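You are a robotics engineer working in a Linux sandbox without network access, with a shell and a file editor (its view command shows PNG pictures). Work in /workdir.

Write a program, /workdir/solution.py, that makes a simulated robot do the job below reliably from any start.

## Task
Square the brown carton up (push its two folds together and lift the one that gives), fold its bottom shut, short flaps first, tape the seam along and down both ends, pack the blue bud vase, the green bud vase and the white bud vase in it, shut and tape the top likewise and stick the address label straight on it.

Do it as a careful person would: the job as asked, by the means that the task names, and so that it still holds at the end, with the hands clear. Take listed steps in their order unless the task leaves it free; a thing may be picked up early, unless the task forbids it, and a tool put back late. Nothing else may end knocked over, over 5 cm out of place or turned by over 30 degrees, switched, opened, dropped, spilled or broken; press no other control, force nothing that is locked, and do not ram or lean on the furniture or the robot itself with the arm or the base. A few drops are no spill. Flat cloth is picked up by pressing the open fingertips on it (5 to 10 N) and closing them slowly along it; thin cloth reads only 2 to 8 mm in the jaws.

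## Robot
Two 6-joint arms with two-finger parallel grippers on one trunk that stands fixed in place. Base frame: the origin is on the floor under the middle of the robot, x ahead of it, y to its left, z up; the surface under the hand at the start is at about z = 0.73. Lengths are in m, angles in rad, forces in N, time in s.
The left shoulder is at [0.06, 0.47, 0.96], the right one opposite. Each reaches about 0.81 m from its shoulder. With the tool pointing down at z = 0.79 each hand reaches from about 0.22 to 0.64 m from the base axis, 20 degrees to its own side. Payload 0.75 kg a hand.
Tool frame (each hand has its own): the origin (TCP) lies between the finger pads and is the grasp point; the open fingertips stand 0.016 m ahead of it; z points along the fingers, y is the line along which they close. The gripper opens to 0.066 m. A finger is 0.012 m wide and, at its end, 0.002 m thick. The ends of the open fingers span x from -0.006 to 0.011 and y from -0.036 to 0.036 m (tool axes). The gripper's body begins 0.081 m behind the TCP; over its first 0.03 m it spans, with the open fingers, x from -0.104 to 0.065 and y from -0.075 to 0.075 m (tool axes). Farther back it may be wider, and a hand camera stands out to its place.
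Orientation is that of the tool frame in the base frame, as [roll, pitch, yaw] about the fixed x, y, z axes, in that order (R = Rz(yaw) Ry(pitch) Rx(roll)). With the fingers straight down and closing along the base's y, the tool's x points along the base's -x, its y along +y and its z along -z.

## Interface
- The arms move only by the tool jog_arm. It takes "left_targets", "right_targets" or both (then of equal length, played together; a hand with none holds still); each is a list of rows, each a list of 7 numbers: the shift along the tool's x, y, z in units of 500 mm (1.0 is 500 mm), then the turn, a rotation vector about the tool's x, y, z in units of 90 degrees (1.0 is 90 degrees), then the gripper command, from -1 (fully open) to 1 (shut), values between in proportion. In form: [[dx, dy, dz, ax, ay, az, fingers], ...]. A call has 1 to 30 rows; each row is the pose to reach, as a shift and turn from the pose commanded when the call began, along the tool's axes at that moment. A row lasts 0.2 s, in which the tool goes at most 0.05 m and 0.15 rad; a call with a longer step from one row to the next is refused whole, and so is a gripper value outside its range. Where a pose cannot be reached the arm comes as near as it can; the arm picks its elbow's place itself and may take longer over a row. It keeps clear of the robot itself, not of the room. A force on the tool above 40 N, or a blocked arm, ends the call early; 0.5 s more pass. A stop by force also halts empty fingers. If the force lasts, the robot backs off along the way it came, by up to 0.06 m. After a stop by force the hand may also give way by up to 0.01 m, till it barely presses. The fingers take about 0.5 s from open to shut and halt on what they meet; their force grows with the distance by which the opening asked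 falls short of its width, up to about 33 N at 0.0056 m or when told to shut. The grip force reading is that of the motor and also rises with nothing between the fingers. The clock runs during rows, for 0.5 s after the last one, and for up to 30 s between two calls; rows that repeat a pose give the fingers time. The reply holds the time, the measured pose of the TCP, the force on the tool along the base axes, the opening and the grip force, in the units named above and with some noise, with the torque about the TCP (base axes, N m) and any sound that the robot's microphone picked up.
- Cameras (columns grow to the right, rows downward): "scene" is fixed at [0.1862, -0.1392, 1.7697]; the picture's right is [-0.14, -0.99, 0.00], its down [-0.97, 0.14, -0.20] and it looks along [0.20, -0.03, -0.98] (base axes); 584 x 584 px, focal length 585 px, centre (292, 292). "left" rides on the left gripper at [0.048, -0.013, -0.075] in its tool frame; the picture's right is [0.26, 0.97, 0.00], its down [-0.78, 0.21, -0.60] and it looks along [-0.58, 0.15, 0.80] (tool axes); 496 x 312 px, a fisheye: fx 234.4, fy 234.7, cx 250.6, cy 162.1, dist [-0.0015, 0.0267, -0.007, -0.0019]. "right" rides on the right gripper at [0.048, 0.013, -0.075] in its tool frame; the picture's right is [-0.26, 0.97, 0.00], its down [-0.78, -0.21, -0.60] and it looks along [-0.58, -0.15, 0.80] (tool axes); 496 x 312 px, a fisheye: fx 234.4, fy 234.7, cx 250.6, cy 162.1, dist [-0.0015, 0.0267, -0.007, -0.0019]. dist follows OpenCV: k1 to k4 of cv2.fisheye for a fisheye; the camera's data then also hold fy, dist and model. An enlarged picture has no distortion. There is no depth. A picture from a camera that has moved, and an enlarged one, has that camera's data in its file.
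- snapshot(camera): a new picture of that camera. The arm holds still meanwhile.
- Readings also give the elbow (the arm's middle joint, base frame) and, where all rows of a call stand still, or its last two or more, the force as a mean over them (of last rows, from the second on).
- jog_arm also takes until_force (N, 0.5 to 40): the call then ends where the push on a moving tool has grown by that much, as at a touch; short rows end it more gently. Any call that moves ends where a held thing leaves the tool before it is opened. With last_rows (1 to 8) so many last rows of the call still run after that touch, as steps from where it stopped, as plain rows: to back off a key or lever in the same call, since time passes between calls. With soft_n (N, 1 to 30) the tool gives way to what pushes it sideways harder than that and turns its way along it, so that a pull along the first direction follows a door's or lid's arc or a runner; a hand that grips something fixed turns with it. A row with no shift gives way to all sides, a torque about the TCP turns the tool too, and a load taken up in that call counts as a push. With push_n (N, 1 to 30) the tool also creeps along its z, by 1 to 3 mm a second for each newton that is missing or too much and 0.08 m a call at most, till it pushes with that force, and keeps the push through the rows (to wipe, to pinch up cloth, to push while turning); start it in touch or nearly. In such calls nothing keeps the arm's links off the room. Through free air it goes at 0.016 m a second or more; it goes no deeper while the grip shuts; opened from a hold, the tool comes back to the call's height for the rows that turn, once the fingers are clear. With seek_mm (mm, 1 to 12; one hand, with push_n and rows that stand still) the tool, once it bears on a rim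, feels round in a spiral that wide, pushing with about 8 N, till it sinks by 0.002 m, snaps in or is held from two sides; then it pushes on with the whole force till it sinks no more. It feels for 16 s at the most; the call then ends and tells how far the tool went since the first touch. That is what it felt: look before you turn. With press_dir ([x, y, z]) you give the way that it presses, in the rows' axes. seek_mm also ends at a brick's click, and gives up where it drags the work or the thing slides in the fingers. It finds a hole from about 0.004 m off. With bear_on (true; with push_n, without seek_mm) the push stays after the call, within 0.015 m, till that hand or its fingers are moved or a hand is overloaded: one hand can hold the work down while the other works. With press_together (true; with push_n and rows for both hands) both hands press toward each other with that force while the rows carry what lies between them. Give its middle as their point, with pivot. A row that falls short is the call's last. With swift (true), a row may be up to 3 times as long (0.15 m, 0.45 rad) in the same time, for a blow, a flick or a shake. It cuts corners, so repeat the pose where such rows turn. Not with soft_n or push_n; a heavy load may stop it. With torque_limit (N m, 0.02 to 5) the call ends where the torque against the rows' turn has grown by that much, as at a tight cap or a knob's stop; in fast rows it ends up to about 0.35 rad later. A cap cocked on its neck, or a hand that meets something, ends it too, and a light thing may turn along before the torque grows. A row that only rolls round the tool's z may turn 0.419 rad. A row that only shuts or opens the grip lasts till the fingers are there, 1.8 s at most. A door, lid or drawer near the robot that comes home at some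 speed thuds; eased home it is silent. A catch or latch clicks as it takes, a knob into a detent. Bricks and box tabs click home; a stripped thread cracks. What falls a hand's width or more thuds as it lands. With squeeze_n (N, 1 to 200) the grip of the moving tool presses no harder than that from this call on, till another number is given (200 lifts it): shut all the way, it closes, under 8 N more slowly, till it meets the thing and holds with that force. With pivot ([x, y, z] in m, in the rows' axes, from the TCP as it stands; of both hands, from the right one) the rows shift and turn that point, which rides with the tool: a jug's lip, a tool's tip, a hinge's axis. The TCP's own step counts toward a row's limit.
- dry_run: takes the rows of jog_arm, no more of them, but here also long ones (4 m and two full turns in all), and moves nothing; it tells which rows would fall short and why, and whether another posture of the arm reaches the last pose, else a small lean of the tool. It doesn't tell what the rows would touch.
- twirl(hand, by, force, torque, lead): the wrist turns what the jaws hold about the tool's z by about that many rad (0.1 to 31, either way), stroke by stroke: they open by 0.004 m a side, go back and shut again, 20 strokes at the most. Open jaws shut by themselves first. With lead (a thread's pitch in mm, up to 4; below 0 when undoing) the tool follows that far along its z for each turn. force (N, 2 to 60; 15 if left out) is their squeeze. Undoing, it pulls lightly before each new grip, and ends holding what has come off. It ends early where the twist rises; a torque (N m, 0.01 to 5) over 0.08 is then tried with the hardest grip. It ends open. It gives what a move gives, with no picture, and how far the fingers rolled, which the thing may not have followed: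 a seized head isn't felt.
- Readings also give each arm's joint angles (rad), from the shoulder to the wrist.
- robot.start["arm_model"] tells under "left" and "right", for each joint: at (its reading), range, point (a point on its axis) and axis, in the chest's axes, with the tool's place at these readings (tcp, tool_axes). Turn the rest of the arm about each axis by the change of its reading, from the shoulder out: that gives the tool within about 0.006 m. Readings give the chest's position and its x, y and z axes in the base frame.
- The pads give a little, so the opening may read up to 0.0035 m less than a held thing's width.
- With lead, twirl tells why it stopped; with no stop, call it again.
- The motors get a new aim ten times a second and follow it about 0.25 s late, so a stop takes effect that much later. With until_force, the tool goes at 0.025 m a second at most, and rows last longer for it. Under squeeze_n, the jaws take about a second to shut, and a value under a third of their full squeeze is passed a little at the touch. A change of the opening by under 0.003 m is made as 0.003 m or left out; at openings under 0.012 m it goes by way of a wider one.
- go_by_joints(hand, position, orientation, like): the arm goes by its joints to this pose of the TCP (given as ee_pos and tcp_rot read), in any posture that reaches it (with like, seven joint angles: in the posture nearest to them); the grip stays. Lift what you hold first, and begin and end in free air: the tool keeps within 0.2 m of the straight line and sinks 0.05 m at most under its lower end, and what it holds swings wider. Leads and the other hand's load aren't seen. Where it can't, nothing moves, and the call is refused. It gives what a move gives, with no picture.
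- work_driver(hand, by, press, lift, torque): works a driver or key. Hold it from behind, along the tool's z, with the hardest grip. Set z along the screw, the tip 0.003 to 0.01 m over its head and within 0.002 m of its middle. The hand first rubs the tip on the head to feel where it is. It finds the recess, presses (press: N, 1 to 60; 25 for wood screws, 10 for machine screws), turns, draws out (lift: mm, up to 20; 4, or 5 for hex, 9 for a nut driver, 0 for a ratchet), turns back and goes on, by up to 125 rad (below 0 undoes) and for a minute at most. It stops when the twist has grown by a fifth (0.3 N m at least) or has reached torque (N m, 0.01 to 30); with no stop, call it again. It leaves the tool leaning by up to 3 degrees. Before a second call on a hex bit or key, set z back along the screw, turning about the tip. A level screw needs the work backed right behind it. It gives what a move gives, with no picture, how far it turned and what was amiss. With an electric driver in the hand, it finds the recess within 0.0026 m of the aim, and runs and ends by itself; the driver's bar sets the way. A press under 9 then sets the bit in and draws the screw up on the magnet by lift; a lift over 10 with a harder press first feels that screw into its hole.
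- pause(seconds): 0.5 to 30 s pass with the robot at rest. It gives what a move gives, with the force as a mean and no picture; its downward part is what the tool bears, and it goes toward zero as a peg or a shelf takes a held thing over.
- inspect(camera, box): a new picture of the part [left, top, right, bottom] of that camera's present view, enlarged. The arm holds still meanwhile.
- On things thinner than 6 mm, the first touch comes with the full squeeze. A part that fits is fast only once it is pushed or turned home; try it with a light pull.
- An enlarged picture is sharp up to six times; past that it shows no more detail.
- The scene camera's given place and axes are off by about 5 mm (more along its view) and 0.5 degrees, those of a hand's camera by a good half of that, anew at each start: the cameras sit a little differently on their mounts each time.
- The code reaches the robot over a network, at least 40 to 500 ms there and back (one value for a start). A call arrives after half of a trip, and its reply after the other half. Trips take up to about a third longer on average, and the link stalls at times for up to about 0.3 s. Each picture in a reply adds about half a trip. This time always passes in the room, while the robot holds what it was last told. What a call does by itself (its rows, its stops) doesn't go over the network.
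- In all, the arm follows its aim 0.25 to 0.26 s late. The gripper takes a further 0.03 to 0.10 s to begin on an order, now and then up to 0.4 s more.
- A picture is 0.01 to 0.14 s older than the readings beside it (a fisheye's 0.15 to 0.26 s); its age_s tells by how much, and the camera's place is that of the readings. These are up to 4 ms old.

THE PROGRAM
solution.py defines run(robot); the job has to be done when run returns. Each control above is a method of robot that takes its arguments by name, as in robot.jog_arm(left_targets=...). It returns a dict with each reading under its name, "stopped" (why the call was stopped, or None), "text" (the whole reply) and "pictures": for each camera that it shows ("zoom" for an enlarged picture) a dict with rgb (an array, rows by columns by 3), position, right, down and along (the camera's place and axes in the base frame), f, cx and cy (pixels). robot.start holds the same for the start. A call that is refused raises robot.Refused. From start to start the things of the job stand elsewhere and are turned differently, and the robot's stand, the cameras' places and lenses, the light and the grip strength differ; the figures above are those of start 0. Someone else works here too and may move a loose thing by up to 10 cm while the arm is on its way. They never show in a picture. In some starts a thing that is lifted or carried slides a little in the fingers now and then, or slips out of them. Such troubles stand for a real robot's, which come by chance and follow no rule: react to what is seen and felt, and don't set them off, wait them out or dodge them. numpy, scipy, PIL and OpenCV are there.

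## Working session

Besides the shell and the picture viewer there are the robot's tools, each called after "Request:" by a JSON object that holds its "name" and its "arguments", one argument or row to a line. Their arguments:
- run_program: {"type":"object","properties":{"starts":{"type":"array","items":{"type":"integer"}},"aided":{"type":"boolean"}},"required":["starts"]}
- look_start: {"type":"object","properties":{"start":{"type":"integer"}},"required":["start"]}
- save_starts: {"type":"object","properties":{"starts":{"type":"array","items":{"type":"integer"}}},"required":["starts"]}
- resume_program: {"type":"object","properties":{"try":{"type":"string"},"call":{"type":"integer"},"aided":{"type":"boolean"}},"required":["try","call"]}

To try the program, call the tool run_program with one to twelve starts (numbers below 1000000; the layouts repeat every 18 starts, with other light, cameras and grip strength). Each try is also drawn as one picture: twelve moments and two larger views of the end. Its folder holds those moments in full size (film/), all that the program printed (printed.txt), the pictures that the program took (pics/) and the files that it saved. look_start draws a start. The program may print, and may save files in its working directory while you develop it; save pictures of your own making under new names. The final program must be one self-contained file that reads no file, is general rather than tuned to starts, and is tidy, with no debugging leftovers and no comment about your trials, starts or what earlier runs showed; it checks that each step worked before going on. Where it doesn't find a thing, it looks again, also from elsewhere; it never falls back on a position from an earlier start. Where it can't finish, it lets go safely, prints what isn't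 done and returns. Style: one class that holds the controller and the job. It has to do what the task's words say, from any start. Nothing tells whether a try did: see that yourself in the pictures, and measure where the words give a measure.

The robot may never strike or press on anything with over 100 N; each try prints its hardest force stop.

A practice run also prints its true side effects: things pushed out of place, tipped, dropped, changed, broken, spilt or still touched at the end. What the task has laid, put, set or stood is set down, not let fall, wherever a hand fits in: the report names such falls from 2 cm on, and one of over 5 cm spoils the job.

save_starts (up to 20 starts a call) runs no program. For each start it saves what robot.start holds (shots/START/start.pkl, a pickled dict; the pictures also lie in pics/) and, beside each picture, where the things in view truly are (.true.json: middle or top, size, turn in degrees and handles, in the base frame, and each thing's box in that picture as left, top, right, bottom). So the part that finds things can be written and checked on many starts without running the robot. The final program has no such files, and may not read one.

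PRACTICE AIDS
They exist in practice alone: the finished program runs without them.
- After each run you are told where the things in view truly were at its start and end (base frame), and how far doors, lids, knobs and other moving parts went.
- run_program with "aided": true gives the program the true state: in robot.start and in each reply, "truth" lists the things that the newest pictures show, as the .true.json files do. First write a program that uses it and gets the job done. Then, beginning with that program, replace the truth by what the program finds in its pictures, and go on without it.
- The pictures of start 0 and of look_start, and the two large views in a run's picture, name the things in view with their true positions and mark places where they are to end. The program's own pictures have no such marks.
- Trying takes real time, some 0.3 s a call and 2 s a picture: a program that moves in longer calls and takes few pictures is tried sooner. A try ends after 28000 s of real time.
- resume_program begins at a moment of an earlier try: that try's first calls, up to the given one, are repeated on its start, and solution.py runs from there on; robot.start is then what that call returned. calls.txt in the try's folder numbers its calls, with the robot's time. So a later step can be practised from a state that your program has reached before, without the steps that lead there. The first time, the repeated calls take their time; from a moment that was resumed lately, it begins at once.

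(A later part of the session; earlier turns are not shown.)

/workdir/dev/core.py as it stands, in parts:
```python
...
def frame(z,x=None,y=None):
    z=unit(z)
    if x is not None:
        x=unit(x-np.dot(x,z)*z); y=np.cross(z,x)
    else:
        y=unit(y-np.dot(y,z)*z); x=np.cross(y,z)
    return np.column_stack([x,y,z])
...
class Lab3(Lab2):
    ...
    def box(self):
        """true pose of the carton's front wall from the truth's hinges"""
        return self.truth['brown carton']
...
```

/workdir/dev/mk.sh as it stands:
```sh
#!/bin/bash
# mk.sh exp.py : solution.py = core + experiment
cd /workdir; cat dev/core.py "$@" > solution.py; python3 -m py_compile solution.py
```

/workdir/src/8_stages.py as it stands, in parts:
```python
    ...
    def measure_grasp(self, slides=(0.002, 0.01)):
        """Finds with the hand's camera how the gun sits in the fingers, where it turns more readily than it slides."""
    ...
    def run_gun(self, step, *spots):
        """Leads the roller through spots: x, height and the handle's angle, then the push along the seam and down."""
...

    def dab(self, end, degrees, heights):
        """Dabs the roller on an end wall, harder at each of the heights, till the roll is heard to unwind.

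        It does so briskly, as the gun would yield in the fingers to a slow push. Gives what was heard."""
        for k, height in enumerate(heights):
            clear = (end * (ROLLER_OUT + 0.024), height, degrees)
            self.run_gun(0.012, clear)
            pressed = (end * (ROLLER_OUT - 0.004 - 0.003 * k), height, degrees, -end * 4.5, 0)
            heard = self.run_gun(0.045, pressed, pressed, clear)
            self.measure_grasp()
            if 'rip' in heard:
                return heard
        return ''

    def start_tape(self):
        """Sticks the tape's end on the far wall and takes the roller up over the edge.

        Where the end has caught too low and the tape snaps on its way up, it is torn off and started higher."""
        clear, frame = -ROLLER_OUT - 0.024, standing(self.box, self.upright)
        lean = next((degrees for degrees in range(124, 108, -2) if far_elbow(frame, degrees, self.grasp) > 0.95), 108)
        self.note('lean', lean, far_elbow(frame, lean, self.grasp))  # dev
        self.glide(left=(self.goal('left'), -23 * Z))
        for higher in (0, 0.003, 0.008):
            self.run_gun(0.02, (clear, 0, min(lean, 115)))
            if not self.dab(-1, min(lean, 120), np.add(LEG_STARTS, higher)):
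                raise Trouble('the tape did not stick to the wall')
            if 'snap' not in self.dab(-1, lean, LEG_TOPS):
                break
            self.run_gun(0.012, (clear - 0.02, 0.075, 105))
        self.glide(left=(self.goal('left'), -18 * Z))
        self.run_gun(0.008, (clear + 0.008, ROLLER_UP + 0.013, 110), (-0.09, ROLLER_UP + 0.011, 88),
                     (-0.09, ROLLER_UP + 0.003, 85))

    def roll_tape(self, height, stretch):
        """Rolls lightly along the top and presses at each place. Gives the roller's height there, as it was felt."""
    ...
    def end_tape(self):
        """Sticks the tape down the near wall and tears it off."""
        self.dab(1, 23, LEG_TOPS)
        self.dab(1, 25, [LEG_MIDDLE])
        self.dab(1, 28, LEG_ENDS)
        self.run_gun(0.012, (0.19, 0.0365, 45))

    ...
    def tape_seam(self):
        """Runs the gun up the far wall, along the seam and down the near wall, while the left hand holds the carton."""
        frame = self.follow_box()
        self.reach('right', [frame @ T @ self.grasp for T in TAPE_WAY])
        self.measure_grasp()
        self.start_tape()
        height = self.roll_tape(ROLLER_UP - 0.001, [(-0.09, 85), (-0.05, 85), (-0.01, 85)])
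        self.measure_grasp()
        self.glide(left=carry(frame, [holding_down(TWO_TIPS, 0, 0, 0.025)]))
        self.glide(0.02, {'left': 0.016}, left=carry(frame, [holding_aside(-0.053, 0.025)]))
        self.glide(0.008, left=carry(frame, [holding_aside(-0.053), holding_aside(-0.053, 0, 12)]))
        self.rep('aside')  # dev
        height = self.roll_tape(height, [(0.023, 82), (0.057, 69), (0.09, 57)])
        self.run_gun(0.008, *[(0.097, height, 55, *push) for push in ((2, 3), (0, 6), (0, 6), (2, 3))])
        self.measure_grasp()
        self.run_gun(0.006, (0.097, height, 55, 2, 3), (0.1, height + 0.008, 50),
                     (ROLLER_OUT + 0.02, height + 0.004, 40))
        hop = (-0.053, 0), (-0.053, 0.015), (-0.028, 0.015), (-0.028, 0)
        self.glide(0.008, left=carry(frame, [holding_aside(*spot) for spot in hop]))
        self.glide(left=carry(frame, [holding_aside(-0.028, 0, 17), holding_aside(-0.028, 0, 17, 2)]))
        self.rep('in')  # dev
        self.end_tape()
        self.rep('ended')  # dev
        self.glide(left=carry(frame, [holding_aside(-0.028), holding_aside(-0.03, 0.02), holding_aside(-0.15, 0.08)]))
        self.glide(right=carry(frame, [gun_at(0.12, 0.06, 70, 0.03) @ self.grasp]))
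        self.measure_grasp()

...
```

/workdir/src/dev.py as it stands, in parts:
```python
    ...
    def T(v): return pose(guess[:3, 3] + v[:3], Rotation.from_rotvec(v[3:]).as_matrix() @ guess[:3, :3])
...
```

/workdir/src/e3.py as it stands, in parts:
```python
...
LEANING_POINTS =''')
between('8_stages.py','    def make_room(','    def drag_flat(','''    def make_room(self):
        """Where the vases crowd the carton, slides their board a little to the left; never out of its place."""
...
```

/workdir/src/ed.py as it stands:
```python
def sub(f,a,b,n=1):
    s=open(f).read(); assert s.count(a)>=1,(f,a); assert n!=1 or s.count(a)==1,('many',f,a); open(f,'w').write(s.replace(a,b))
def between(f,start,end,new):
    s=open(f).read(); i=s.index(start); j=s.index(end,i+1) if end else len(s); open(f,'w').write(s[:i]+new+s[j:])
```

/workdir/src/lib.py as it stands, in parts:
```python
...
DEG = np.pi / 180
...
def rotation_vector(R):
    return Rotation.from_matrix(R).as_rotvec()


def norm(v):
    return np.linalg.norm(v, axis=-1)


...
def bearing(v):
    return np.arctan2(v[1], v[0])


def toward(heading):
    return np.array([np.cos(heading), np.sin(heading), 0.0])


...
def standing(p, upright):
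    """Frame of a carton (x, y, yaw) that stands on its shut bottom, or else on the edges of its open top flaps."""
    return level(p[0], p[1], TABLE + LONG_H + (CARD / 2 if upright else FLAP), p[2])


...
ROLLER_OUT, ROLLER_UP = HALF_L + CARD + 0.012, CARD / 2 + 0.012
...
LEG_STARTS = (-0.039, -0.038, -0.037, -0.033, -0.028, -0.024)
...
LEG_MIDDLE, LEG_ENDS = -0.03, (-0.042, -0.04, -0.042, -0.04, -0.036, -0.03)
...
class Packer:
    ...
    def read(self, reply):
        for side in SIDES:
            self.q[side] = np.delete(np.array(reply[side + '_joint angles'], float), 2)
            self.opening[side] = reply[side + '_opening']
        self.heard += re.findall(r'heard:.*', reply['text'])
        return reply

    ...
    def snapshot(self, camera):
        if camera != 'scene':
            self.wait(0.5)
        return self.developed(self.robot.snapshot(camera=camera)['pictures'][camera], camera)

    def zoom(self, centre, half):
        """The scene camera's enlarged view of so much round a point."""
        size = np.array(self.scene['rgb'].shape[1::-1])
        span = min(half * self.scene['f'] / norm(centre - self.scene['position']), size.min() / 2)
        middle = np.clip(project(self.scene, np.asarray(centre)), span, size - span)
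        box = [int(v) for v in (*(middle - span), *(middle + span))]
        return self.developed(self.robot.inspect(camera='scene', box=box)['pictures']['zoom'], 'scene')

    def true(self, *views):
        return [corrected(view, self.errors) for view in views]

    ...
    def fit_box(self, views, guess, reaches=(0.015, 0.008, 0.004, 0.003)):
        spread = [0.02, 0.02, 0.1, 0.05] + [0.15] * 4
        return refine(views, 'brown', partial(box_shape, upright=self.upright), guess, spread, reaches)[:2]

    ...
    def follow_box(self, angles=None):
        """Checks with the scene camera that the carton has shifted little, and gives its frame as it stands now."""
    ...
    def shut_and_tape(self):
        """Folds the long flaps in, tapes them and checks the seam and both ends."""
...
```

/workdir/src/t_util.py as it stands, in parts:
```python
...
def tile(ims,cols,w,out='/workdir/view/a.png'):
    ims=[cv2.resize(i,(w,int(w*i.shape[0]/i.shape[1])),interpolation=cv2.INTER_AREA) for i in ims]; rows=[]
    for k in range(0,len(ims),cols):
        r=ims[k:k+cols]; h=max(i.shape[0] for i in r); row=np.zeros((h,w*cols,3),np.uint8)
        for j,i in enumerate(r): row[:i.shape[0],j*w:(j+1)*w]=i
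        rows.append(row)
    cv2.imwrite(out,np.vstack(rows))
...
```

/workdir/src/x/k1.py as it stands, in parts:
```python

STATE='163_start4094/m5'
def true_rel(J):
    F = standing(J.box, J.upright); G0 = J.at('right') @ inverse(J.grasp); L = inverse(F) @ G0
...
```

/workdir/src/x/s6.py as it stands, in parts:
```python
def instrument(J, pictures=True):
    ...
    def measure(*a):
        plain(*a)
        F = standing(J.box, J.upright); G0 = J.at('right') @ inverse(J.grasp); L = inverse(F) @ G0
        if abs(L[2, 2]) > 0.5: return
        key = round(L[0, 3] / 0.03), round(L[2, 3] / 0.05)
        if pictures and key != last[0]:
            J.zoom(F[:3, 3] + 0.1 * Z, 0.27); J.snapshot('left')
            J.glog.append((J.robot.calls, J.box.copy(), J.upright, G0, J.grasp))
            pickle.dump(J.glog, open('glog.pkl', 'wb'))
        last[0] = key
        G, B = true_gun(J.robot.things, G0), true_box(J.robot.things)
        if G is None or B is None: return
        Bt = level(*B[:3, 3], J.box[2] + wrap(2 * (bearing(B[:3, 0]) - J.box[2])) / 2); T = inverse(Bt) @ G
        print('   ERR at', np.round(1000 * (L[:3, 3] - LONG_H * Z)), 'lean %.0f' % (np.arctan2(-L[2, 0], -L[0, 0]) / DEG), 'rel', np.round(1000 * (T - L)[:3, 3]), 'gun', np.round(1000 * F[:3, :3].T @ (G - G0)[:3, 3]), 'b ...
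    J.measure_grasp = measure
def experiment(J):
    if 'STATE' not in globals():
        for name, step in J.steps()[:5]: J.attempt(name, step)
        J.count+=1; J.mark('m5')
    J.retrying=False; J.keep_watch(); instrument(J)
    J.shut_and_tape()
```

```bash
cd /workdir/src; python3 - <<'EOF'
from ed import *
between('8_stages.py', "    def dab(self", "    def start_tape", '''    def dab(self, end, degrees, heights, rounds=2):
        """Dabs the roller on an end wall at each of the heights in turn, till the roll is heard to unwind.

        It does so briskly, as the gun would yield in the fingers to a slow push, and so each vain dab shifts the
        carton a little. Gives what was heard."""
        for k, height in enumerate(np.tile(heights, rounds)):
            clear = (end * (ROLLER_OUT + 0.024), height, degrees)
            self.run_gun(0.012, clear)
            pressed = (end * (ROLLER_OUT - min(0.004 + 0.0015 * k, 0.009)), height, degrees, -end * 4.5, 0)
            heard = self.run_gun(0.045, pressed, pressed, clear)
            self.measure_grasp()
            if 'rip' in heard:
                return heard
            self.box[:2] -= end * 0.0015 * toward(self.box[2])[:2]
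        return ''

''')
sub('8_stages.py', "np.add(LEG_STARTS, higher)):", "np.add(LEG_STARTS, higher), 3):")
sub('8_stages.py', "self.dab(1, 25, [LEG_MIDDLE])", "self.dab(1, 25, [LEG_MIDDLE], 1)")
sub('8_stages.py', """        height = self.roll_tape(ROLLER_UP - 0.001, [(-0.09, 85), (-0.05, 85), (-0.01, 85)])
""", """        slid, frame = norm(self.box[:2] - frame[:2, 3]), standing(self.box, self.upright)
        height = self.roll_tape(ROLLER_UP - 0.001, [(-0.09, 85), (-0.05 - slid / 2, 85), (-0.01 - slid, 85)])
""")
sub('8_stages.py', "[(0.023, 82), (0.057, 69), (0.09, 57)]", "[(0.023 - slid * 2 / 3, 82), (0.057 - slid / 3, 69), (0.09, 57)]")
s=open('x/s6.py').read()
s=s.replace("""        if pictures and key != last[0]:
            J.zoom(F[:3, 3] + 0.1 * Z, 0.27); J.snapshot('left')
            J.glog.append((J.robot.calls, J.box.copy(), J.upright, G0, J.grasp))
            pickle.dump(J.glog, open('glog.pkl', 'wb'))
""","""        now, share = J.fit_box(J.true(J.zoom(F[:3, 3], 0.22)), J.box, (0.015, 0.008, 0.004))
""")
s=s.replace("'rot', np.round(rotation_vector(L[:3, :3].T @ T[:3, :3]) / DEG, 1))","'yaw %.1f' % ((bearing(Bt[:3, 0]) - J.box[2]) / DEG), 'FIT', np.round(1000 * F[:2, :2].T @ (Bt[:2, 3] - now[:2])), '%.1f %.2f' % ((bearing(Bt[:3, 0]) - now[2]) / DEG, share))")
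s="STATE='163_start4094/m5'\n"+s
open('x/s7.py','w').write(s)
EOF
python3 wrap.py; ./mk.sh x/s7.py; ls ../runs/163_start4094/*.pkl ../runs/163_start4091/*.pkl; grep MARK ../runs/163_start409[14]/log.txt; grep -n "STATE" dev.py
```

```text
../runs/163_start4091/glog.pkl
../runs/163_start4091/m0.pkl
../runs/163_start4091/m1.pkl
../runs/163_start4091/m2.pkl
../runs/163_start4091/m3.pkl
../runs/163_start4091/m4.pkl
../runs/163_start4091/m5.pkl
../runs/163_start4091/shots.pkl
../runs/163_start4094/glog.pkl
../runs/163_start4094/m0.pkl
../runs/163_start4094/m1.pkl
../runs/163_start4094/m2.pkl
../runs/163_start4094/m3.pkl
../runs/163_start4094/m4.pkl
../runs/163_start4094/m5.pkl
../runs/163_start4094/shots.pkl
../runs/163_start4091/log.txt:MARK m0 call 1 t 1.1
../runs/163_start4091/log.txt:MARK m1 call 69 t 90.8
../runs/163_start4091/log.txt:MARK m2 call 142 t 249.8
../runs/163_start4091/log.txt:MARK m3 call 169 t 289.6
../runs/163_start4091/log.txt:MARK m4 call 210 t 347.6
../runs/163_start4091/log.txt:MARK m5 call 267 t 472.9
../runs/163_start4094/log.txt:MARK m0 call 1 t 1.1
../runs/163_start4094/log.txt:MARK m1 call 71 t 84.6
../runs/163_start4094/log.txt:MARK m2 call 142 t 230.7
../runs/163_start4094/log.txt:MARK m3 call 169 t 264.8
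../runs/163_start4094/log.txt:MARK m4 call 210 t 316.2
../runs/163_start4094/log.txt:MARK m5 call 267 t 430.8
139:    job = Dev(robot, globals().get('STATE'))
```

Request:
{"name": "resume_program", "arguments": {
  "try": "163_start4094",
  "call": 267,
  "aided": true
}}

```text
start 4094: the program ran to its end; ended at 665 s after 180 calls; force stops 0; side effects: none; picture: runs/169_start4094/film.png
truly, at the start (base frame, m): brown carton middle [0.401, -0.127, 0.732], turned -82.0 degrees; bud vase middle [0.348, 0.215, 0.777], turned 75.0 degrees; brown carton inside top [0.359, -0.133, 0.798], turned -82.0 degrees; bud vase middle [0.331, 0.12, 0.777], turned 75.0 degrees; bud vase middle [0.42, 0.15, 0.777], turned 75.0 degrees; address label middle [0.538, 0.106, 0.805], turned -89.0 degrees; brown carton left bottom flap middle [0.319, -0.103, 0.738], turned to 0.0 degrees (shut 90.0, open 0.0); brown carton front bottom flap middle [0.321, -0.138, 0.732], turned to 0.0 degrees (shut 90.0, open 0.0); brown carton left wall middle [0.396, -0.092, 0.738], turned to 2.0 degrees (shut 90.0, open 0.0); brown carton back bottom flap middle [0.339, -0.267, 0.74], turned to 0.0 degrees (shut 90.0, open 0.0); vase board middle [0.377, 0.157, 0.736], turned -105.0 degrees; brown carton back wall middle [0.42, -0.255, 0.74], turned to 178.0 degrees (shut 90.0, open 0.0); brown carton left top flap middle [0.473, -0.081, 0.738], turned to 0.0 degrees (shut 90.0, open 0.0); brown carton front top flap middle [0.482, -0.115, 0.732], turned to 0.0 degrees (shut 90.0, open 0.0); label feeder middle [0.57, 0.106, 0.767], turned -89.0 degrees; brown carton back top flap middle [0.5, -0.244, 0.74], turned to 0.0 degrees (shut 90.0, open 0.0)
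truly, at the end (base frame, m): brown carton middle [0.357, -0.214, 0.844], turned -41.0 degrees; bud vase middle [0.348, 0.215, 0.777], turned 75.0 degrees; brown carton inside top [0.401, -0.163, 0.886], turned -41.0 degrees; bud vase middle [0.331, 0.12, 0.777], turned 75.0 degrees; bud vase middle [0.42, 0.15, 0.777], turned 75.0 degrees; address label middle [0.538, 0.106, 0.805], turned -89.0 degrees; brown carton front bottom flap middle [0.379, -0.189, 0.892], turned to 90.2 degrees (shut 90.0, open 0.0); brown carton left bottom flap middle [0.349, -0.119, 0.888], turned to 90.0 degrees (shut 90.0, open 0.0); brown carton left wall middle [0.324, -0.097, 0.844], turned to 89.4 degrees (shut 90.0, open 0.0); brown carton back bottom flap middle [0.424, -0.138, 0.892], turned to 90.4 degrees (shut 90.0, open 0.0); brown carton front top flap middle [0.358, -0.213, 0.763], turned to 1.4 degrees (shut 90.0, open 0.0); brown carton right bottom flap middle [0.454, -0.208, 0.888], turned to 90.0 degrees (shut 90.0, open 0.0); brown carton left top flap middle [0.324, -0.097, 0.767], turned to -0.0 degrees (shut 90.0, open 0.0); brown carton right wall middle [0.479, -0.23, 0.844], turned to 89.4 degrees (shut 90.0, open 0.0); brown carton back wall middle [0.445, -0.113, 0.844], turned to 90.6 degrees (shut 90.0, open 0.0); vase board middle [0.377, 0.157, 0.736], turned -105.0 degrees
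truly, parts that move: brown carton left bottom flap turns from 90 (shut) to 0 (open) degrees: 0 at the start, 0 to 90 on the way, 90 at the end; brown carton front bottom flap turns from 90 (shut) to 0 (open) degrees: 0 at the start, -8 to 90.4 on the way, 90.2 at the end; brown carton left wall turns from 90 (shut) to 0 (open) degrees: 2 at the start, 2 to 89.5 on the way, 89.4 at the end; brown carton back bottom flap turns from 90 (shut) to 0 (open) degrees: 0 at the start, -12.2 to 90.4 on the way, 90.4 at the end; brown carton back wall turns from 90 (shut) to 0 (open) degrees: 178 at the start, 90.5 to 178 on the way, 90.6 at the end; brown carton left top flap turns from 90 (shut) to 0 (open) degrees: 0 at the start, 0 to 0 on the way, -0 at the end; brown carton front top flap turns from 90 (shut) to 0 (open) degrees: 0 at the start, 0 to 2 on the way, 1.4 at the end; brown carton back top flap turns from 90 (shut) to 0 (open) degrees: 0 at the start, -0.5 to 0.8 on the way, -0.3 at the end
end 664.8 calls 447 real 187 step 5 MB 162
```

```bash
cd /workdir; grep -E "ERR|heard|redder|Trouble" runs/169_start4094/log.txt | sed 's/  */ /g' | cut -c1-150
```

```text
 ERR at [-137. 61. 49.] lean 100 rel [-7. -4. 0.] gun [-11. -6. 0.] box [-4. -2. -0.] yaw 0.2 FIT [-4. -2.] 0.2 1.00
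 ERR at [-140. 0. -40.] lean 119 rel [-5. -3. 2.] gun [-9. -7. 2.] box [-4. -3. -0.] yaw 0.5 FIT [-4. -3.] 0.3 1.00
 gun [ -0.14 -0.038 120. ] [-0.137 0.001 -0.039] ['heard: rip']
 ERR at [-137. 1. -39.] lean 121 rel [-5. -3. 1.] gun [-9. -7. 0.] box [-4. -3. -0.] yaw 0.5 FIT [-4. -2.] 0.2 1.00
 ERR at [-138. 0. -10.] lean 124 rel [-6. -1. -1.] gun [-10. -6. -1.] box [-4. -4. -0.] yaw 0.5 FIT [-4. -3.] 0.1 0.92
 ERR at [-138. 1. -12.] lean 124 rel [-6. -4. -1.] gun [-10. -9. -1.] box [-4. -3. -0.] yaw 0.7 FIT [-4. -3.] 0.3 0.91
 ERR at [-140. -3. -13.] lean 124 rel [-6. -2. -2.] gun [-10. -5. -2.] box [-4. -3. -0.] yaw 0.3 FIT [-4. -2.] 0.1 0.91
 ERR at [-137. 2. -10.] lean 124 rel [-4. -3. -1.] gun [-9. -7. -1.] box [-5. -3. -0.] yaw 0.4 FIT [-4. -3.] -0.0 0.91
 gun [ -0.14 -0.012 124. ] [-0.138 -0. -0.012] ['heard: rip']
 ERR at [-139. 2. -12.] lean 124 rel [-6. -3. -4.] gun [-12. -8. -4.] box [-6. -3. -0.] yaw 0.5 FIT [-4. -3.] 0.2 0.90
 gun [-0.09 0.013 85. 0. 6. ] [-0.089 -0.003 0.013] ['heard: rip']
 gun [-0.054 0.014 85. 0. 6. ] [-0.052 -0.001 0.014] ['heard: rip']
 gun [-0.017 0.015 85. 2. 3. ] [-0.015 -0.001 0.015] ['heard: rip']
 ERR at [-11. -3. 14.] lean 86 rel [-4. -2. 0.] gun [-10. -6. 0.] box [-6. -3. -0.] yaw 0.5 FIT [-4. -2.] 0.1 0.82
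 gun [ 0.018 0.015 82. 0. 6. ] [0.022 0.001 0.013] ['heard: rip']
 gun [ 0.055 0.014 69. 0. 6. ] [0.055 0.001 0.013] ['heard: rip']
 gun [ 0.09 0.012 57. -1.299 8. ] [ 0.087 -0.001 0.011] ['heard: rip']
 gun [ 0.097 0.012 55. 2. 3. ] [ 0.097 -0.001 0.012] ['heard: rip']
 ERR at [97. -4. 12.] lean 54 rel [-3. -1. 1.] gun [-9. -3. 1.] box [-6. -3. -0.] yaw 0.7 FIT [-4. -4.] -0.2 0.55
 gun [ 0.14 -0.012 23. ] [ 0.136 -0. -0.007] ['heard: rip']
 ERR at [144. -12. -19.] lean 27 rel [ 3. 11. -2.] gun [-4. 9. -2.] box [-7. -3. -0.] yaw 0.6 FIT [-4. -3.] 0.3 0.74
 gun [ 0.14 -0.03 25. ] [ 0.139 -0. -0.025] ['heard: rip']
 ERR at [142. 1. -28.] lean 26 rel [ 4. 10. -2.] gun [-3. 8. -2.] box [-7. -3. -0.] yaw 0.6 FIT [-4. -3.] 0.3 0.78
 gun [ 0.14 -0.042 28. ] [ 0.136 0.001 -0.037] ['heard: rip']
 ERR at [138. 1. -37.] lean 27 rel [ 4. 9. -0.] gun [-5. 7. -0.] box [-9. -3. -0.] yaw 0.8 FIT [-4. -2.] 0.2 0.74
 >> 406 ['heard: snap']
 gun [ 0.19 0.036 45. ] [ 0.187 -0. 0.039] ['heard: snap']
 ERR at [119. 25. 64.] lean 70 rel [3. 8. 2.] gun [-7. 6. 1.] box [-9. -3. -0.] yaw 0.8 FIT [-4. -2.] 0.1 0.67
 redder [23. 22. 22. 22. 22. 22. 21. 21. 20. 20. 20. 20. 20. 20. 19. 19. 19. 18. 18.]
 redder [22. 20. 21.]
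 redder [11. 10. 9.]
```

```bash
cd /workdir/src; python3 - <<'EOF'
from ed import *
between('8_stages.py', "    def dab(self", "    def start_tape", '''    def dab(self, end, degrees, heights, rounds=2):
        """Dabs the roller on an end wall, ever harder and at each height in turn, till the roll is heard to unwind.

        It does so briskly, as the gun would yield in the fingers to a slow push, and follows the carton, which each
        dab may shift a little. Gives what was heard."""
        for k, height in enumerate(np.tile(heights, rounds)):
            clear = (end * (ROLLER_OUT + 0.024), height, degrees)
            self.run_gun(0.012, clear)
            pressed = (end * (ROLLER_OUT - min(0.004 + 0.003 * k, 0.014)), height, degrees, -end * 4.5, 0)
            heard = self.run_gun(0.045, pressed, pressed, clear)
            self.measure_grasp()
            if 'rip' in heard:
                return heard
            with suppress(Trouble):
                self.follow_box()
        return ''

''')
sub('8_stages.py', "slid, frame = norm(self.box[:2] - frame[:2, 3]), standing(self.box, self.upright)",
    "slid, frame = max((self.box[:2] - frame[:2, 3]) @ frame[:2, 0], 0), standing(self.box, self.upright)")
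EOF
python3 wrap.py; diff 8_stages.py ../src_bak17/8_stages.py; sed -i "s#^STATE=.*#STATE='163_start4094/m5'#" x/s7.py; cat x/r3.py; ./mk.sh x/s7.py; cat mk.sh
```

```text
385,386c385,386
<     def dab(self, end, degrees, heights, rounds=2):
<         """Dabs the roller on an end wall, ever harder and at each height in turn, till the roll is heard to unwind.
---
>     def dab(self, end, degrees, heights):
>         """Dabs the roller on an end wall, harder at each of the heights, till the roll is heard to unwind.
388,390c388,389
<         It does so briskly, as the gun would yield in the fingers to a slow push, and follows the carton, which each
<         dab may shift a little. Gives what was heard."""
<         for k, height in enumerate(np.tile(heights, rounds)):
---
>         It does so briskly, as the gun would yield in the fingers to a slow push. Gives what was heard."""
>         for k, height in enumerate(heights):
398,399d396
<             with suppress(Trouble):
<                 self.follow_box()
412c409
<             if not self.dab(-1, min(lean, 120), np.add(LEG_STARTS, higher), 3):
---
>             if not self.dab(-1, min(lean, 120), np.add(LEG_STARTS, higher)):
439c436
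<         self.dab(1, 25, [LEG_MIDDLE], 1)
---
>         self.dab(1, 25, [LEG_MIDDLE])
487,488c484
<         slid, frame = max((self.box[:2] - frame[:2, 3]) @ frame[:2, 0], 0), standing(self.box, self.upright)
<         height = self.roll_tape(ROLLER_UP - 0.001, [(-0.09, 85), (-0.05 - slid / 2, 85), (-0.01 - slid, 85)])
---
>         height = self.roll_tape(ROLLER_UP - 0.001, [(-0.09, 85), (-0.05, 85), (-0.01, 85)])
494c490
<         height = self.roll_tape(height, [(0.023 - slid * 2 / 3, 82), (0.057 - slid / 3, 69), (0.09, 57)])
---
>         height = self.roll_tape(height, [(0.023, 82), (0.057, 69), (0.09, 57)])

STATE='150_start4068/m8'
def experiment(J):
    k=J.count; J.count-=1
    steps=J.steps()[k:]; J.steps=lambda: steps
    J.work()
#!/bin/bash
# mk.sh [dev file]: builds solution.py (final when no argument)
cd /workdir/src; cat [0-9]_*.py > lib.py
if [ -n "$1" ]; then cat lib.py dev.py "$1" > ../solution.py; else cat lib.py main.py | grep -v '# dev$' > ../solution.py; fi
python3 -m py_compile ../solution.py
```

```bash
cd /workdir/src; python3 - <<'EOF'
s=open('x/s7.py').read()
s=s.replace("    J.shut_and_tape()","""    plain, n, hidden = J.run_gun, [0], [False]
    def deaf(step, *spots):
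        heard = plain(step, *spots)
        if step == 0.045:
            n[0] += 1; hidden[0] |= 'rip' in heard
            if n[0] < 12: return ''
            if n[0] == 12 and hidden[0]: return 'rip'
        return heard
    J.run_gun = deaf
    J.shut_and_tape()""")
s=s.replace("        now, share = J.fit_box(J.true(J.zoom(F[:3, 3], 0.22)), J.box, (0.015, 0.008, 0.004))\n","        J.zoom(F[:3, 3], 0.3) if abs(L[0, 3]) < 0.12 else None\n")
s=s.replace(", 'FIT', np.round(1000 * F[:2, :2].T @ (Bt[:2, 3] - now[:2])), '%.1f %.2f' % ((bearing(Bt[:3, 0]) - now[2]) / DEG, share))",")")
open('x/s8.py','w').write(s)
EOF
./mk.sh x/s8.py; tail -32 x/s8.py | cut -c1-160
```

```text
STATE='163_start4094/m5'

def instrument(J, pictures=True):
    plain = J.measure_grasp; J.glog = []; last = [None]
    def measure(*a):
        plain(*a)
        F = standing(J.box, J.upright); G0 = J.at('right') @ inverse(J.grasp); L = inverse(F) @ G0
        if abs(L[2, 2]) > 0.5: return
        key = round(L[0, 3] / 0.03), round(L[2, 3] / 0.05)
        J.zoom(F[:3, 3], 0.3) if abs(L[0, 3]) < 0.12 else None
        last[0] = key
        G, B = true_gun(J.robot.things, G0), true_box(J.robot.things)
        if G is None or B is None: return
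        Bt = level(*B[:3, 3], J.box[2] + wrap(2 * (bearing(B[:3, 0]) - J.box[2])) / 2); T = inverse(Bt) @ G
        print('   ERR at', np.round(1000 * (L[:3, 3] - LONG_H * Z)), 'lean %.0f' % (np.arctan2(-L[2, 0], -L[0, 0]) / DEG), 'rel', np.round(1000 * (T - L)[:3, 3]
    J.measure_grasp = measure

def experiment(J):
    if 'STATE' not in globals():
        for name, step in J.steps()[:5]: J.attempt(name, step)
        J.count+=1; J.mark('m5')
    J.retrying=False; J.keep_watch(); instrument(J)
    plain, n, hidden = J.run_gun, [0], [False]
    def deaf(step, *spots):
        heard = plain(step, *spots)
        if step == 0.045:
            n[0] += 1; hidden[0] |= 'rip' in heard
            if n[0] < 12: return ''
            if n[0] == 12 and hidden[0]: return 'rip'
        return heard
    J.run_gun = deaf
    J.shut_and_tape()
```

Request:
{"name": "resume_program", "arguments": {
  "try": "163_start4094",
  "call": 267,
  "aided": true
}}

```text
start 4094: the program ran to its end; ended at 803 s after 337 calls; force stops 0; side effects: none; picture: runs/170_start4094/film.png
truly, at the start (base frame, m): brown carton middle [0.401, -0.127, 0.732], turned -82.0 degrees; bud vase middle [0.348, 0.215, 0.777], turned 75.0 degrees; brown carton inside top [0.359, -0.133, 0.798], turned -82.0 degrees; bud vase middle [0.331, 0.12, 0.777], turned 75.0 degrees; bud vase middle [0.42, 0.15, 0.777], turned 75.0 degrees; address label middle [0.538, 0.106, 0.805], turned -89.0 degrees; brown carton left bottom flap middle [0.319, -0.103, 0.738], turned to 0.0 degrees (shut 90.0, open 0.0); brown carton front bottom flap middle [0.321, -0.138, 0.732], turned to 0.0 degrees (shut 90.0, open 0.0); brown carton left wall middle [0.396, -0.092, 0.738], turned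 to 2.0 degrees (shut 90.0, open 0.0); brown carton back bottom flap middle [0.339, -0.267, 0.74], turned to 0.0 degrees (shut 90.0, open 0.0); vase board middle [0.377, 0.157, 0.736], turned -105.0 degrees; brown carton back wall middle [0.42, -0.255, 0.74], turned to 178.0 degrees (shut 90.0, open 0.0); brown carton left top flap middle [0.473, -0.081, 0.738], turned to 0.0 degrees (shut 90.0, open 0.0); brown carton front top flap middle [0.482, -0.115, 0.732], turned to 0.0 degrees (shut 90.0, open 0.0); label feeder middle [0.57, 0.106, 0.767], turned -89.0 degrees; brown carton back top flap middle [0.5, -0.244, 0.74], turned to 0.0 degrees (shut 90.0, open 0.0)
truly, at the end (base frame, m): brown carton middle [0.498, -0.131, 0.844], turned 15.0 degrees; bud vase middle [0.348, 0.215, 0.777], turned 75.0 degrees; brown carton inside top [0.481, -0.067, 0.886], turned 15.0 degrees; bud vase middle [0.331, 0.12, 0.777], turned 75.0 degrees; bud vase middle [0.42, 0.15, 0.777], turned 75.0 degrees; address label middle [0.538, 0.106, 0.805], turned -89.0 degrees; brown carton left wall middle [0.383, -0.093, 0.844], turned to 89.5 degrees (shut 90.0, open 0.0); brown carton left bottom flap middle [0.415, -0.084, 0.888], turned to 90.0 degrees (shut 90.0, open 0.0); vase board middle [0.377, 0.157, 0.736], turned -105.0 degrees; brown carton left top flap middle [0.383, -0.093, 0.767], turned to -0.0 degrees (shut 90.0, open 0.0); brown carton front bottom flap middle [0.49, -0.099, 0.892], turned to 89.9 degrees (shut 90.0, open 0.0); brown carton back bottom flap middle [0.473, -0.034, 0.892], turned to 90.3 degrees (shut 90.0, open 0.0); brown carton back wall middle [0.464, -0.002, 0.844], turned to 90.5 degrees (shut 90.0, open 0.0); brown carton front top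 flap middle [0.498, -0.131, 0.763], turned to 0.9 degrees (shut 90.0, open 0.0); brown carton right bottom flap middle [0.548, -0.048, 0.888], turned to 90.0 degrees (shut 90.0, open 0.0); red tape gun middle [0.429, -0.513, 0.759], turned 7.0 degrees
truly, parts that move: brown carton left bottom flap turns from 90 (shut) to 0 (open) degrees: 0 at the start, 0 to 90.1 on the way, 90 at the end; brown carton front bottom flap turns from 90 (shut) to 0 (open) degrees: 0 at the start, -8 to 90.4 on the way, 89.9 at the end; brown carton left wall turns from 90 (shut) to 0 (open) degrees: 2 at the start, 2 to 89.6 on the way, 89.5 at the end; brown carton back bottom flap turns from 90 (shut) to 0 (open) degrees: 0 at the start, -12.2 to 90.4 on the way, 90.3 at the end; brown carton back wall turns from 90 (shut) to 0 (open) degrees: 178 at the start, 90.4 to 178 on the way, 90.5 at the end; brown carton left top flap turns from 90 (shut) to 0 (open) degrees: 0 at the start, 0 to 0 on the way, -0 at the end; brown carton front top flap turns from 90 (shut) to 0 (open) degrees: 0 at the start, 0 to 0.9 on the way, 0.9 at the end; brown carton back top flap turns from 90 (shut) to 0 (open) degrees: 0 at the start, -0.8 to 0.8 on the way, -0.3 at the end
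Traceback (most recent call last):
  File "solution.py", line 2815, in run
    try: experiment(job)
         ~~~~~~~~~~^^^^^
  File "solution.py", line 2850, in experiment
    J.shut_and_tape()
    ~~~~~~~~~~~~~~~^^
  File "solution.py", line 2553, in shut_and_tape
    raise Trouble('the tape does not cover the seam and both ends')
<run_path>.Trouble: the tape does not cover the seam and both ends

end 802.9 calls 604 real 284 step 5 MB 163
```

```bash
cd /workdir; R=$(ls -d runs/17*_start4094 | tail -1); echo $R; grep -E "heard|redder|Trouble|still|stop" $R/log.txt | sed 's/  */ /g' | cut -c1-130; grep ERR $R/log.txt | tail -9 | sed 's/  */ /g'
```

```text
runs/170_start4094
 still [ 0.897 -1.647] [-0.264 0.008 3.956 0.525 0.69 -1.265] 0.8565217391304348
 still [0.981 3.852] [ 0.413 -0.216 0. 0. -0.98 0. ] 1.0
 still [ 0.081 -0.05 ] [ 0.015 -0.357 0. 0. -1.173 0. ] 1.0
 still [-0.028 0.024] [-0.014 -0.361 0. 0. -1.05 0. ] 1.0
 gun [ -0.14 -0.037 120. ] [-0.137 -0.002 -0.035] ['heard: rip']
 still [-0.324 -0.082] [-0.139 -0.377 0. 0. -1.148 0. ] 1.0
 gun [ -0.14 -0.033 120. ] [-0.137 -0. -0.031] ['heard: rip']
 still [-0.707 -0.017] [-0.325 -0.356 0. 0. -0.967 0. ] 1.0
 still [-0.721 0.343] [-0.182 -0.256 0. 0. -0.806 0. ] 1.0
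 still [-0.407 0.483] [ 0.083 -0.35 0. 0. -0.698 0. ] 0.9153846153846154
 still [-0.264 0.435] [ 0.103 -0.296 0. 0. -0.716 0. ] 0.8976377952755905
 still [-0.408 0.583] [ 0.139 -0.391 0. 0. -0.696 0. ] 0.9140625
 still [-0.563 0.752] [ 0.162 -0.358 0. 0. -0.681 0. ] 0.9069767441860465
 gun [ -0.14 -0.033 120. ] [-0.137 -0.002 -0.032] ['heard: rip']
 still [-0.357 0.437] [ 0.087 -0.359 0. 0. -0.687 0. ] 0.9069767441860465
 still [-0.714 0.789] [ 0.136 -0.359 0. 0. -0.689 0. ] 0.9069767441860465
 still [-0.349 0.422] [ 0.078 -0.363 0. 0. -0.679 0. ] 0.9133858267716536
 gun [ -0.14 -0.012 124. ] [-0.139 0.001 -0.011] ['heard: rip']
 gun [-0.09 0.013 85. 2. 3. ] [-0.091 -0.001 0.016] ['heard: rip']
 gun [-0.053 0.018 85. 2. 3. ] [-0.05 0. 0.015] ['heard: rip']
 gun [-0.053 0.016 85. -0.175 8. ] [-0.05 0.002 0.016] ['heard: rip']
 gun [-0.016 0.016 85. 0. 6. ] [-0.013 0.001 0.015] ['heard: rip']
 gun [ 0.019 0.016 82. 0. 6. ] [0.023 0.003 0.015] ['heard: rip']
 gun [ 0.055 0.016 69. 2. 3. ] [ 0.059 -0.001 0.015] ['heard: rip']
 gun [ 0.055 0.016 69. 0. 6. ] [0.058 0.001 0.014] ['heard: rip']
 gun [ 0.09 0.014 57. 2. 3. ] [0.092 0. 0.013] ['heard: rip']
 still [ 0.176 -0.079] [ 0.111 -0.234 0. 0. -0.653 0. ] 0.7355371900826446
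 still [ 1.819 -1.384] [ 0.409 -0.232 0. 0. -0.752 0. ] 0.8016528925619835
 still [ 0.868 -0.593] [ 0.253 -0.234 0. 0. -0.689 0. ] 0.7741935483870968
 still [ 1.045 -0.814] [ 0.28 -0.191 0. 0. -0.723 0. ] 0.7619047619047619
 still [ 0.682 -0.581] [ 0.203 -0.246 0. 0. -0.755 0. ] 0.7698412698412699
 still [ 1.547 -1.102] [ 0.426 -0.137 0. 0. -0.582 0. ] 0.7480314960629921
 still [ 1.094 -0.811] [ 0.309 -0.236 0. 0. -0.753 0. ] 0.78125
 still [ 1.791 -1.185] [ 0.482 -0.238 0. 0. -0.731 0. ] 0.7633587786259542
 still [ 2.325 -1.531] [ 0.663 -0.237 0. 0. -0.757 0. ] 0.7333333333333333
 still [ 1.94 -1.199] [ 0.525 -0.245 0. 0. -0.691 0. ] 0.7819548872180451
 still [ 1.965 -0.97 ] [ 0.591 -0.166 0. 0. -0.76 0. ] 0.6935483870967742
 still [ 0.797 -0.511] [ 0.205 -0.216 0. 0. -0.618 0. ] 0.7611940298507462
 still [ 2.987 -1.042] [ 1.068 -0.215 0. 0. -0.563 0. ] 0.7698412698412699
 still [ 6.052 -1.598] [ 2.313 -0.198 0. 0. -0.634 0. ] 0.8099173553719008
 still [ 2.501 -0.745] [ 0.903 -0.141 0. 0. -0.598 0. ] 0.7024793388429752
 still [ 1.885 -0.344] [ 0.654 -0.125 0. 0. -0.613 0. ] 0.706766917293233
 still [ 2.507 -0.824] [ 0.816 -0.152 0. 0. -0.654 0. ] 0.7272727272727273
 still [ 2.289 -0.39 ] [ 0.786 -0.16 0. 0. -0.578 0. ] 0.7481481481481481
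 still [4.363 1.253] [ 2.304 -0.189 0. 0. -0.663 0. ] 0.7407407407407407
 still [6.621 1.107] [ 3.105 -0.194 0. 0. -0.66 0. ] 0.7642276422764228
 still [9.522 4.248] [ 5.47 -0.415 0. -0.111 -0.747 0. ] 0.7983193277310925
 still [13.406 9.156] [ 7.911 -0.215 0. -0.224 -0.432 0. ] 0.8198198198198198
 still [16.362 6.892] [ 7.371 -0.196 0. -1.38 -0.15 0. ] 0.7804878048780488
 still [13.243 17.747] [ 9.975 1.07 0. -0.264 0. 0. ] 0.40298507462686567
 still [14.3 16.593] [ 8.724 2.721 0. -0.108 0. 0. ] 0.37037037037037035
 still [15.648 17.827] [ 9.604 2.663 0. -0.286 0. 0. ] 0.37593984962406013
 still [15.174 20.975] [12.084 0.653 0. -0.336 0. 0. ] 0.48031496062992124
 >> 562 ['heard: snap']
 gun [ 0.19 0.036 45. ] [ 0.188 -0.003 0.042] ['heard: snap']
 redder [23. 23. 23. 22. 23. 22. 23. 22. 22. 22. 21. 22. 21. 21. 21. 20. 20. 20. 20.]
 redder [-0. -0. -0.]
 redder [-0. 1. -1.]
 redder [-0. -0. -1.]
 raise Trouble('the tape does not cover the seam and both ends')
<run_path>.Trouble: the tape does not cover the seam and both ends
 ERR at [139. -5. -32.] lean 28 rel [ 4. 47. 17.] gun [-8. 50. 17.] box [-10. -6. -0.] yaw 3.3
 ERR at [141. -2. -25.] lean 28 rel [ 7. 48. 18.] gun [-10. 53. 18.] box [-11. -9. -0.] yaw 5.4
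 ERR at [138. 6. -34.] lean 27 rel [15. 41. 17.] gun [-7. 47. 17.] box [-14. -14. -0.] yaw 7.9
 ERR at [140. -2. -35.] lean 28 rel [14. 37. 17.] gun [-11. 45. 17.] box [-19. -11. -0.] yaw 7.2
 ERR at [137. 4. -33.] lean 26 rel [14. 28. 13.] gun [-12. 37. 13.] box [-17. -20. -0.] yaw -348.8
 ERR at [137. 2. -34.] lean 27 rel [13. 23. 12.] gun [-13. 33. 12.] box [-17. -21. -0.] yaw -348.1
 ERR at [137. -3. -30.] lean 27 rel [13. 23. 12.] gun [-13. 32. 12.] box [-18. -23. -0.] yaw -347.4
 ERR at [137. -0. -22.] lean 27 rel [13. 20. 11.] gun [-14. 30. 11.] box [-18. -23. -0.] yaw -347.4
 ERR at [179. -18. 66.] lean 68 rel [-33. 29. 4.] gun [-42. -10. 4.] box [ 3. -87. -0.] yaw -340.7
```

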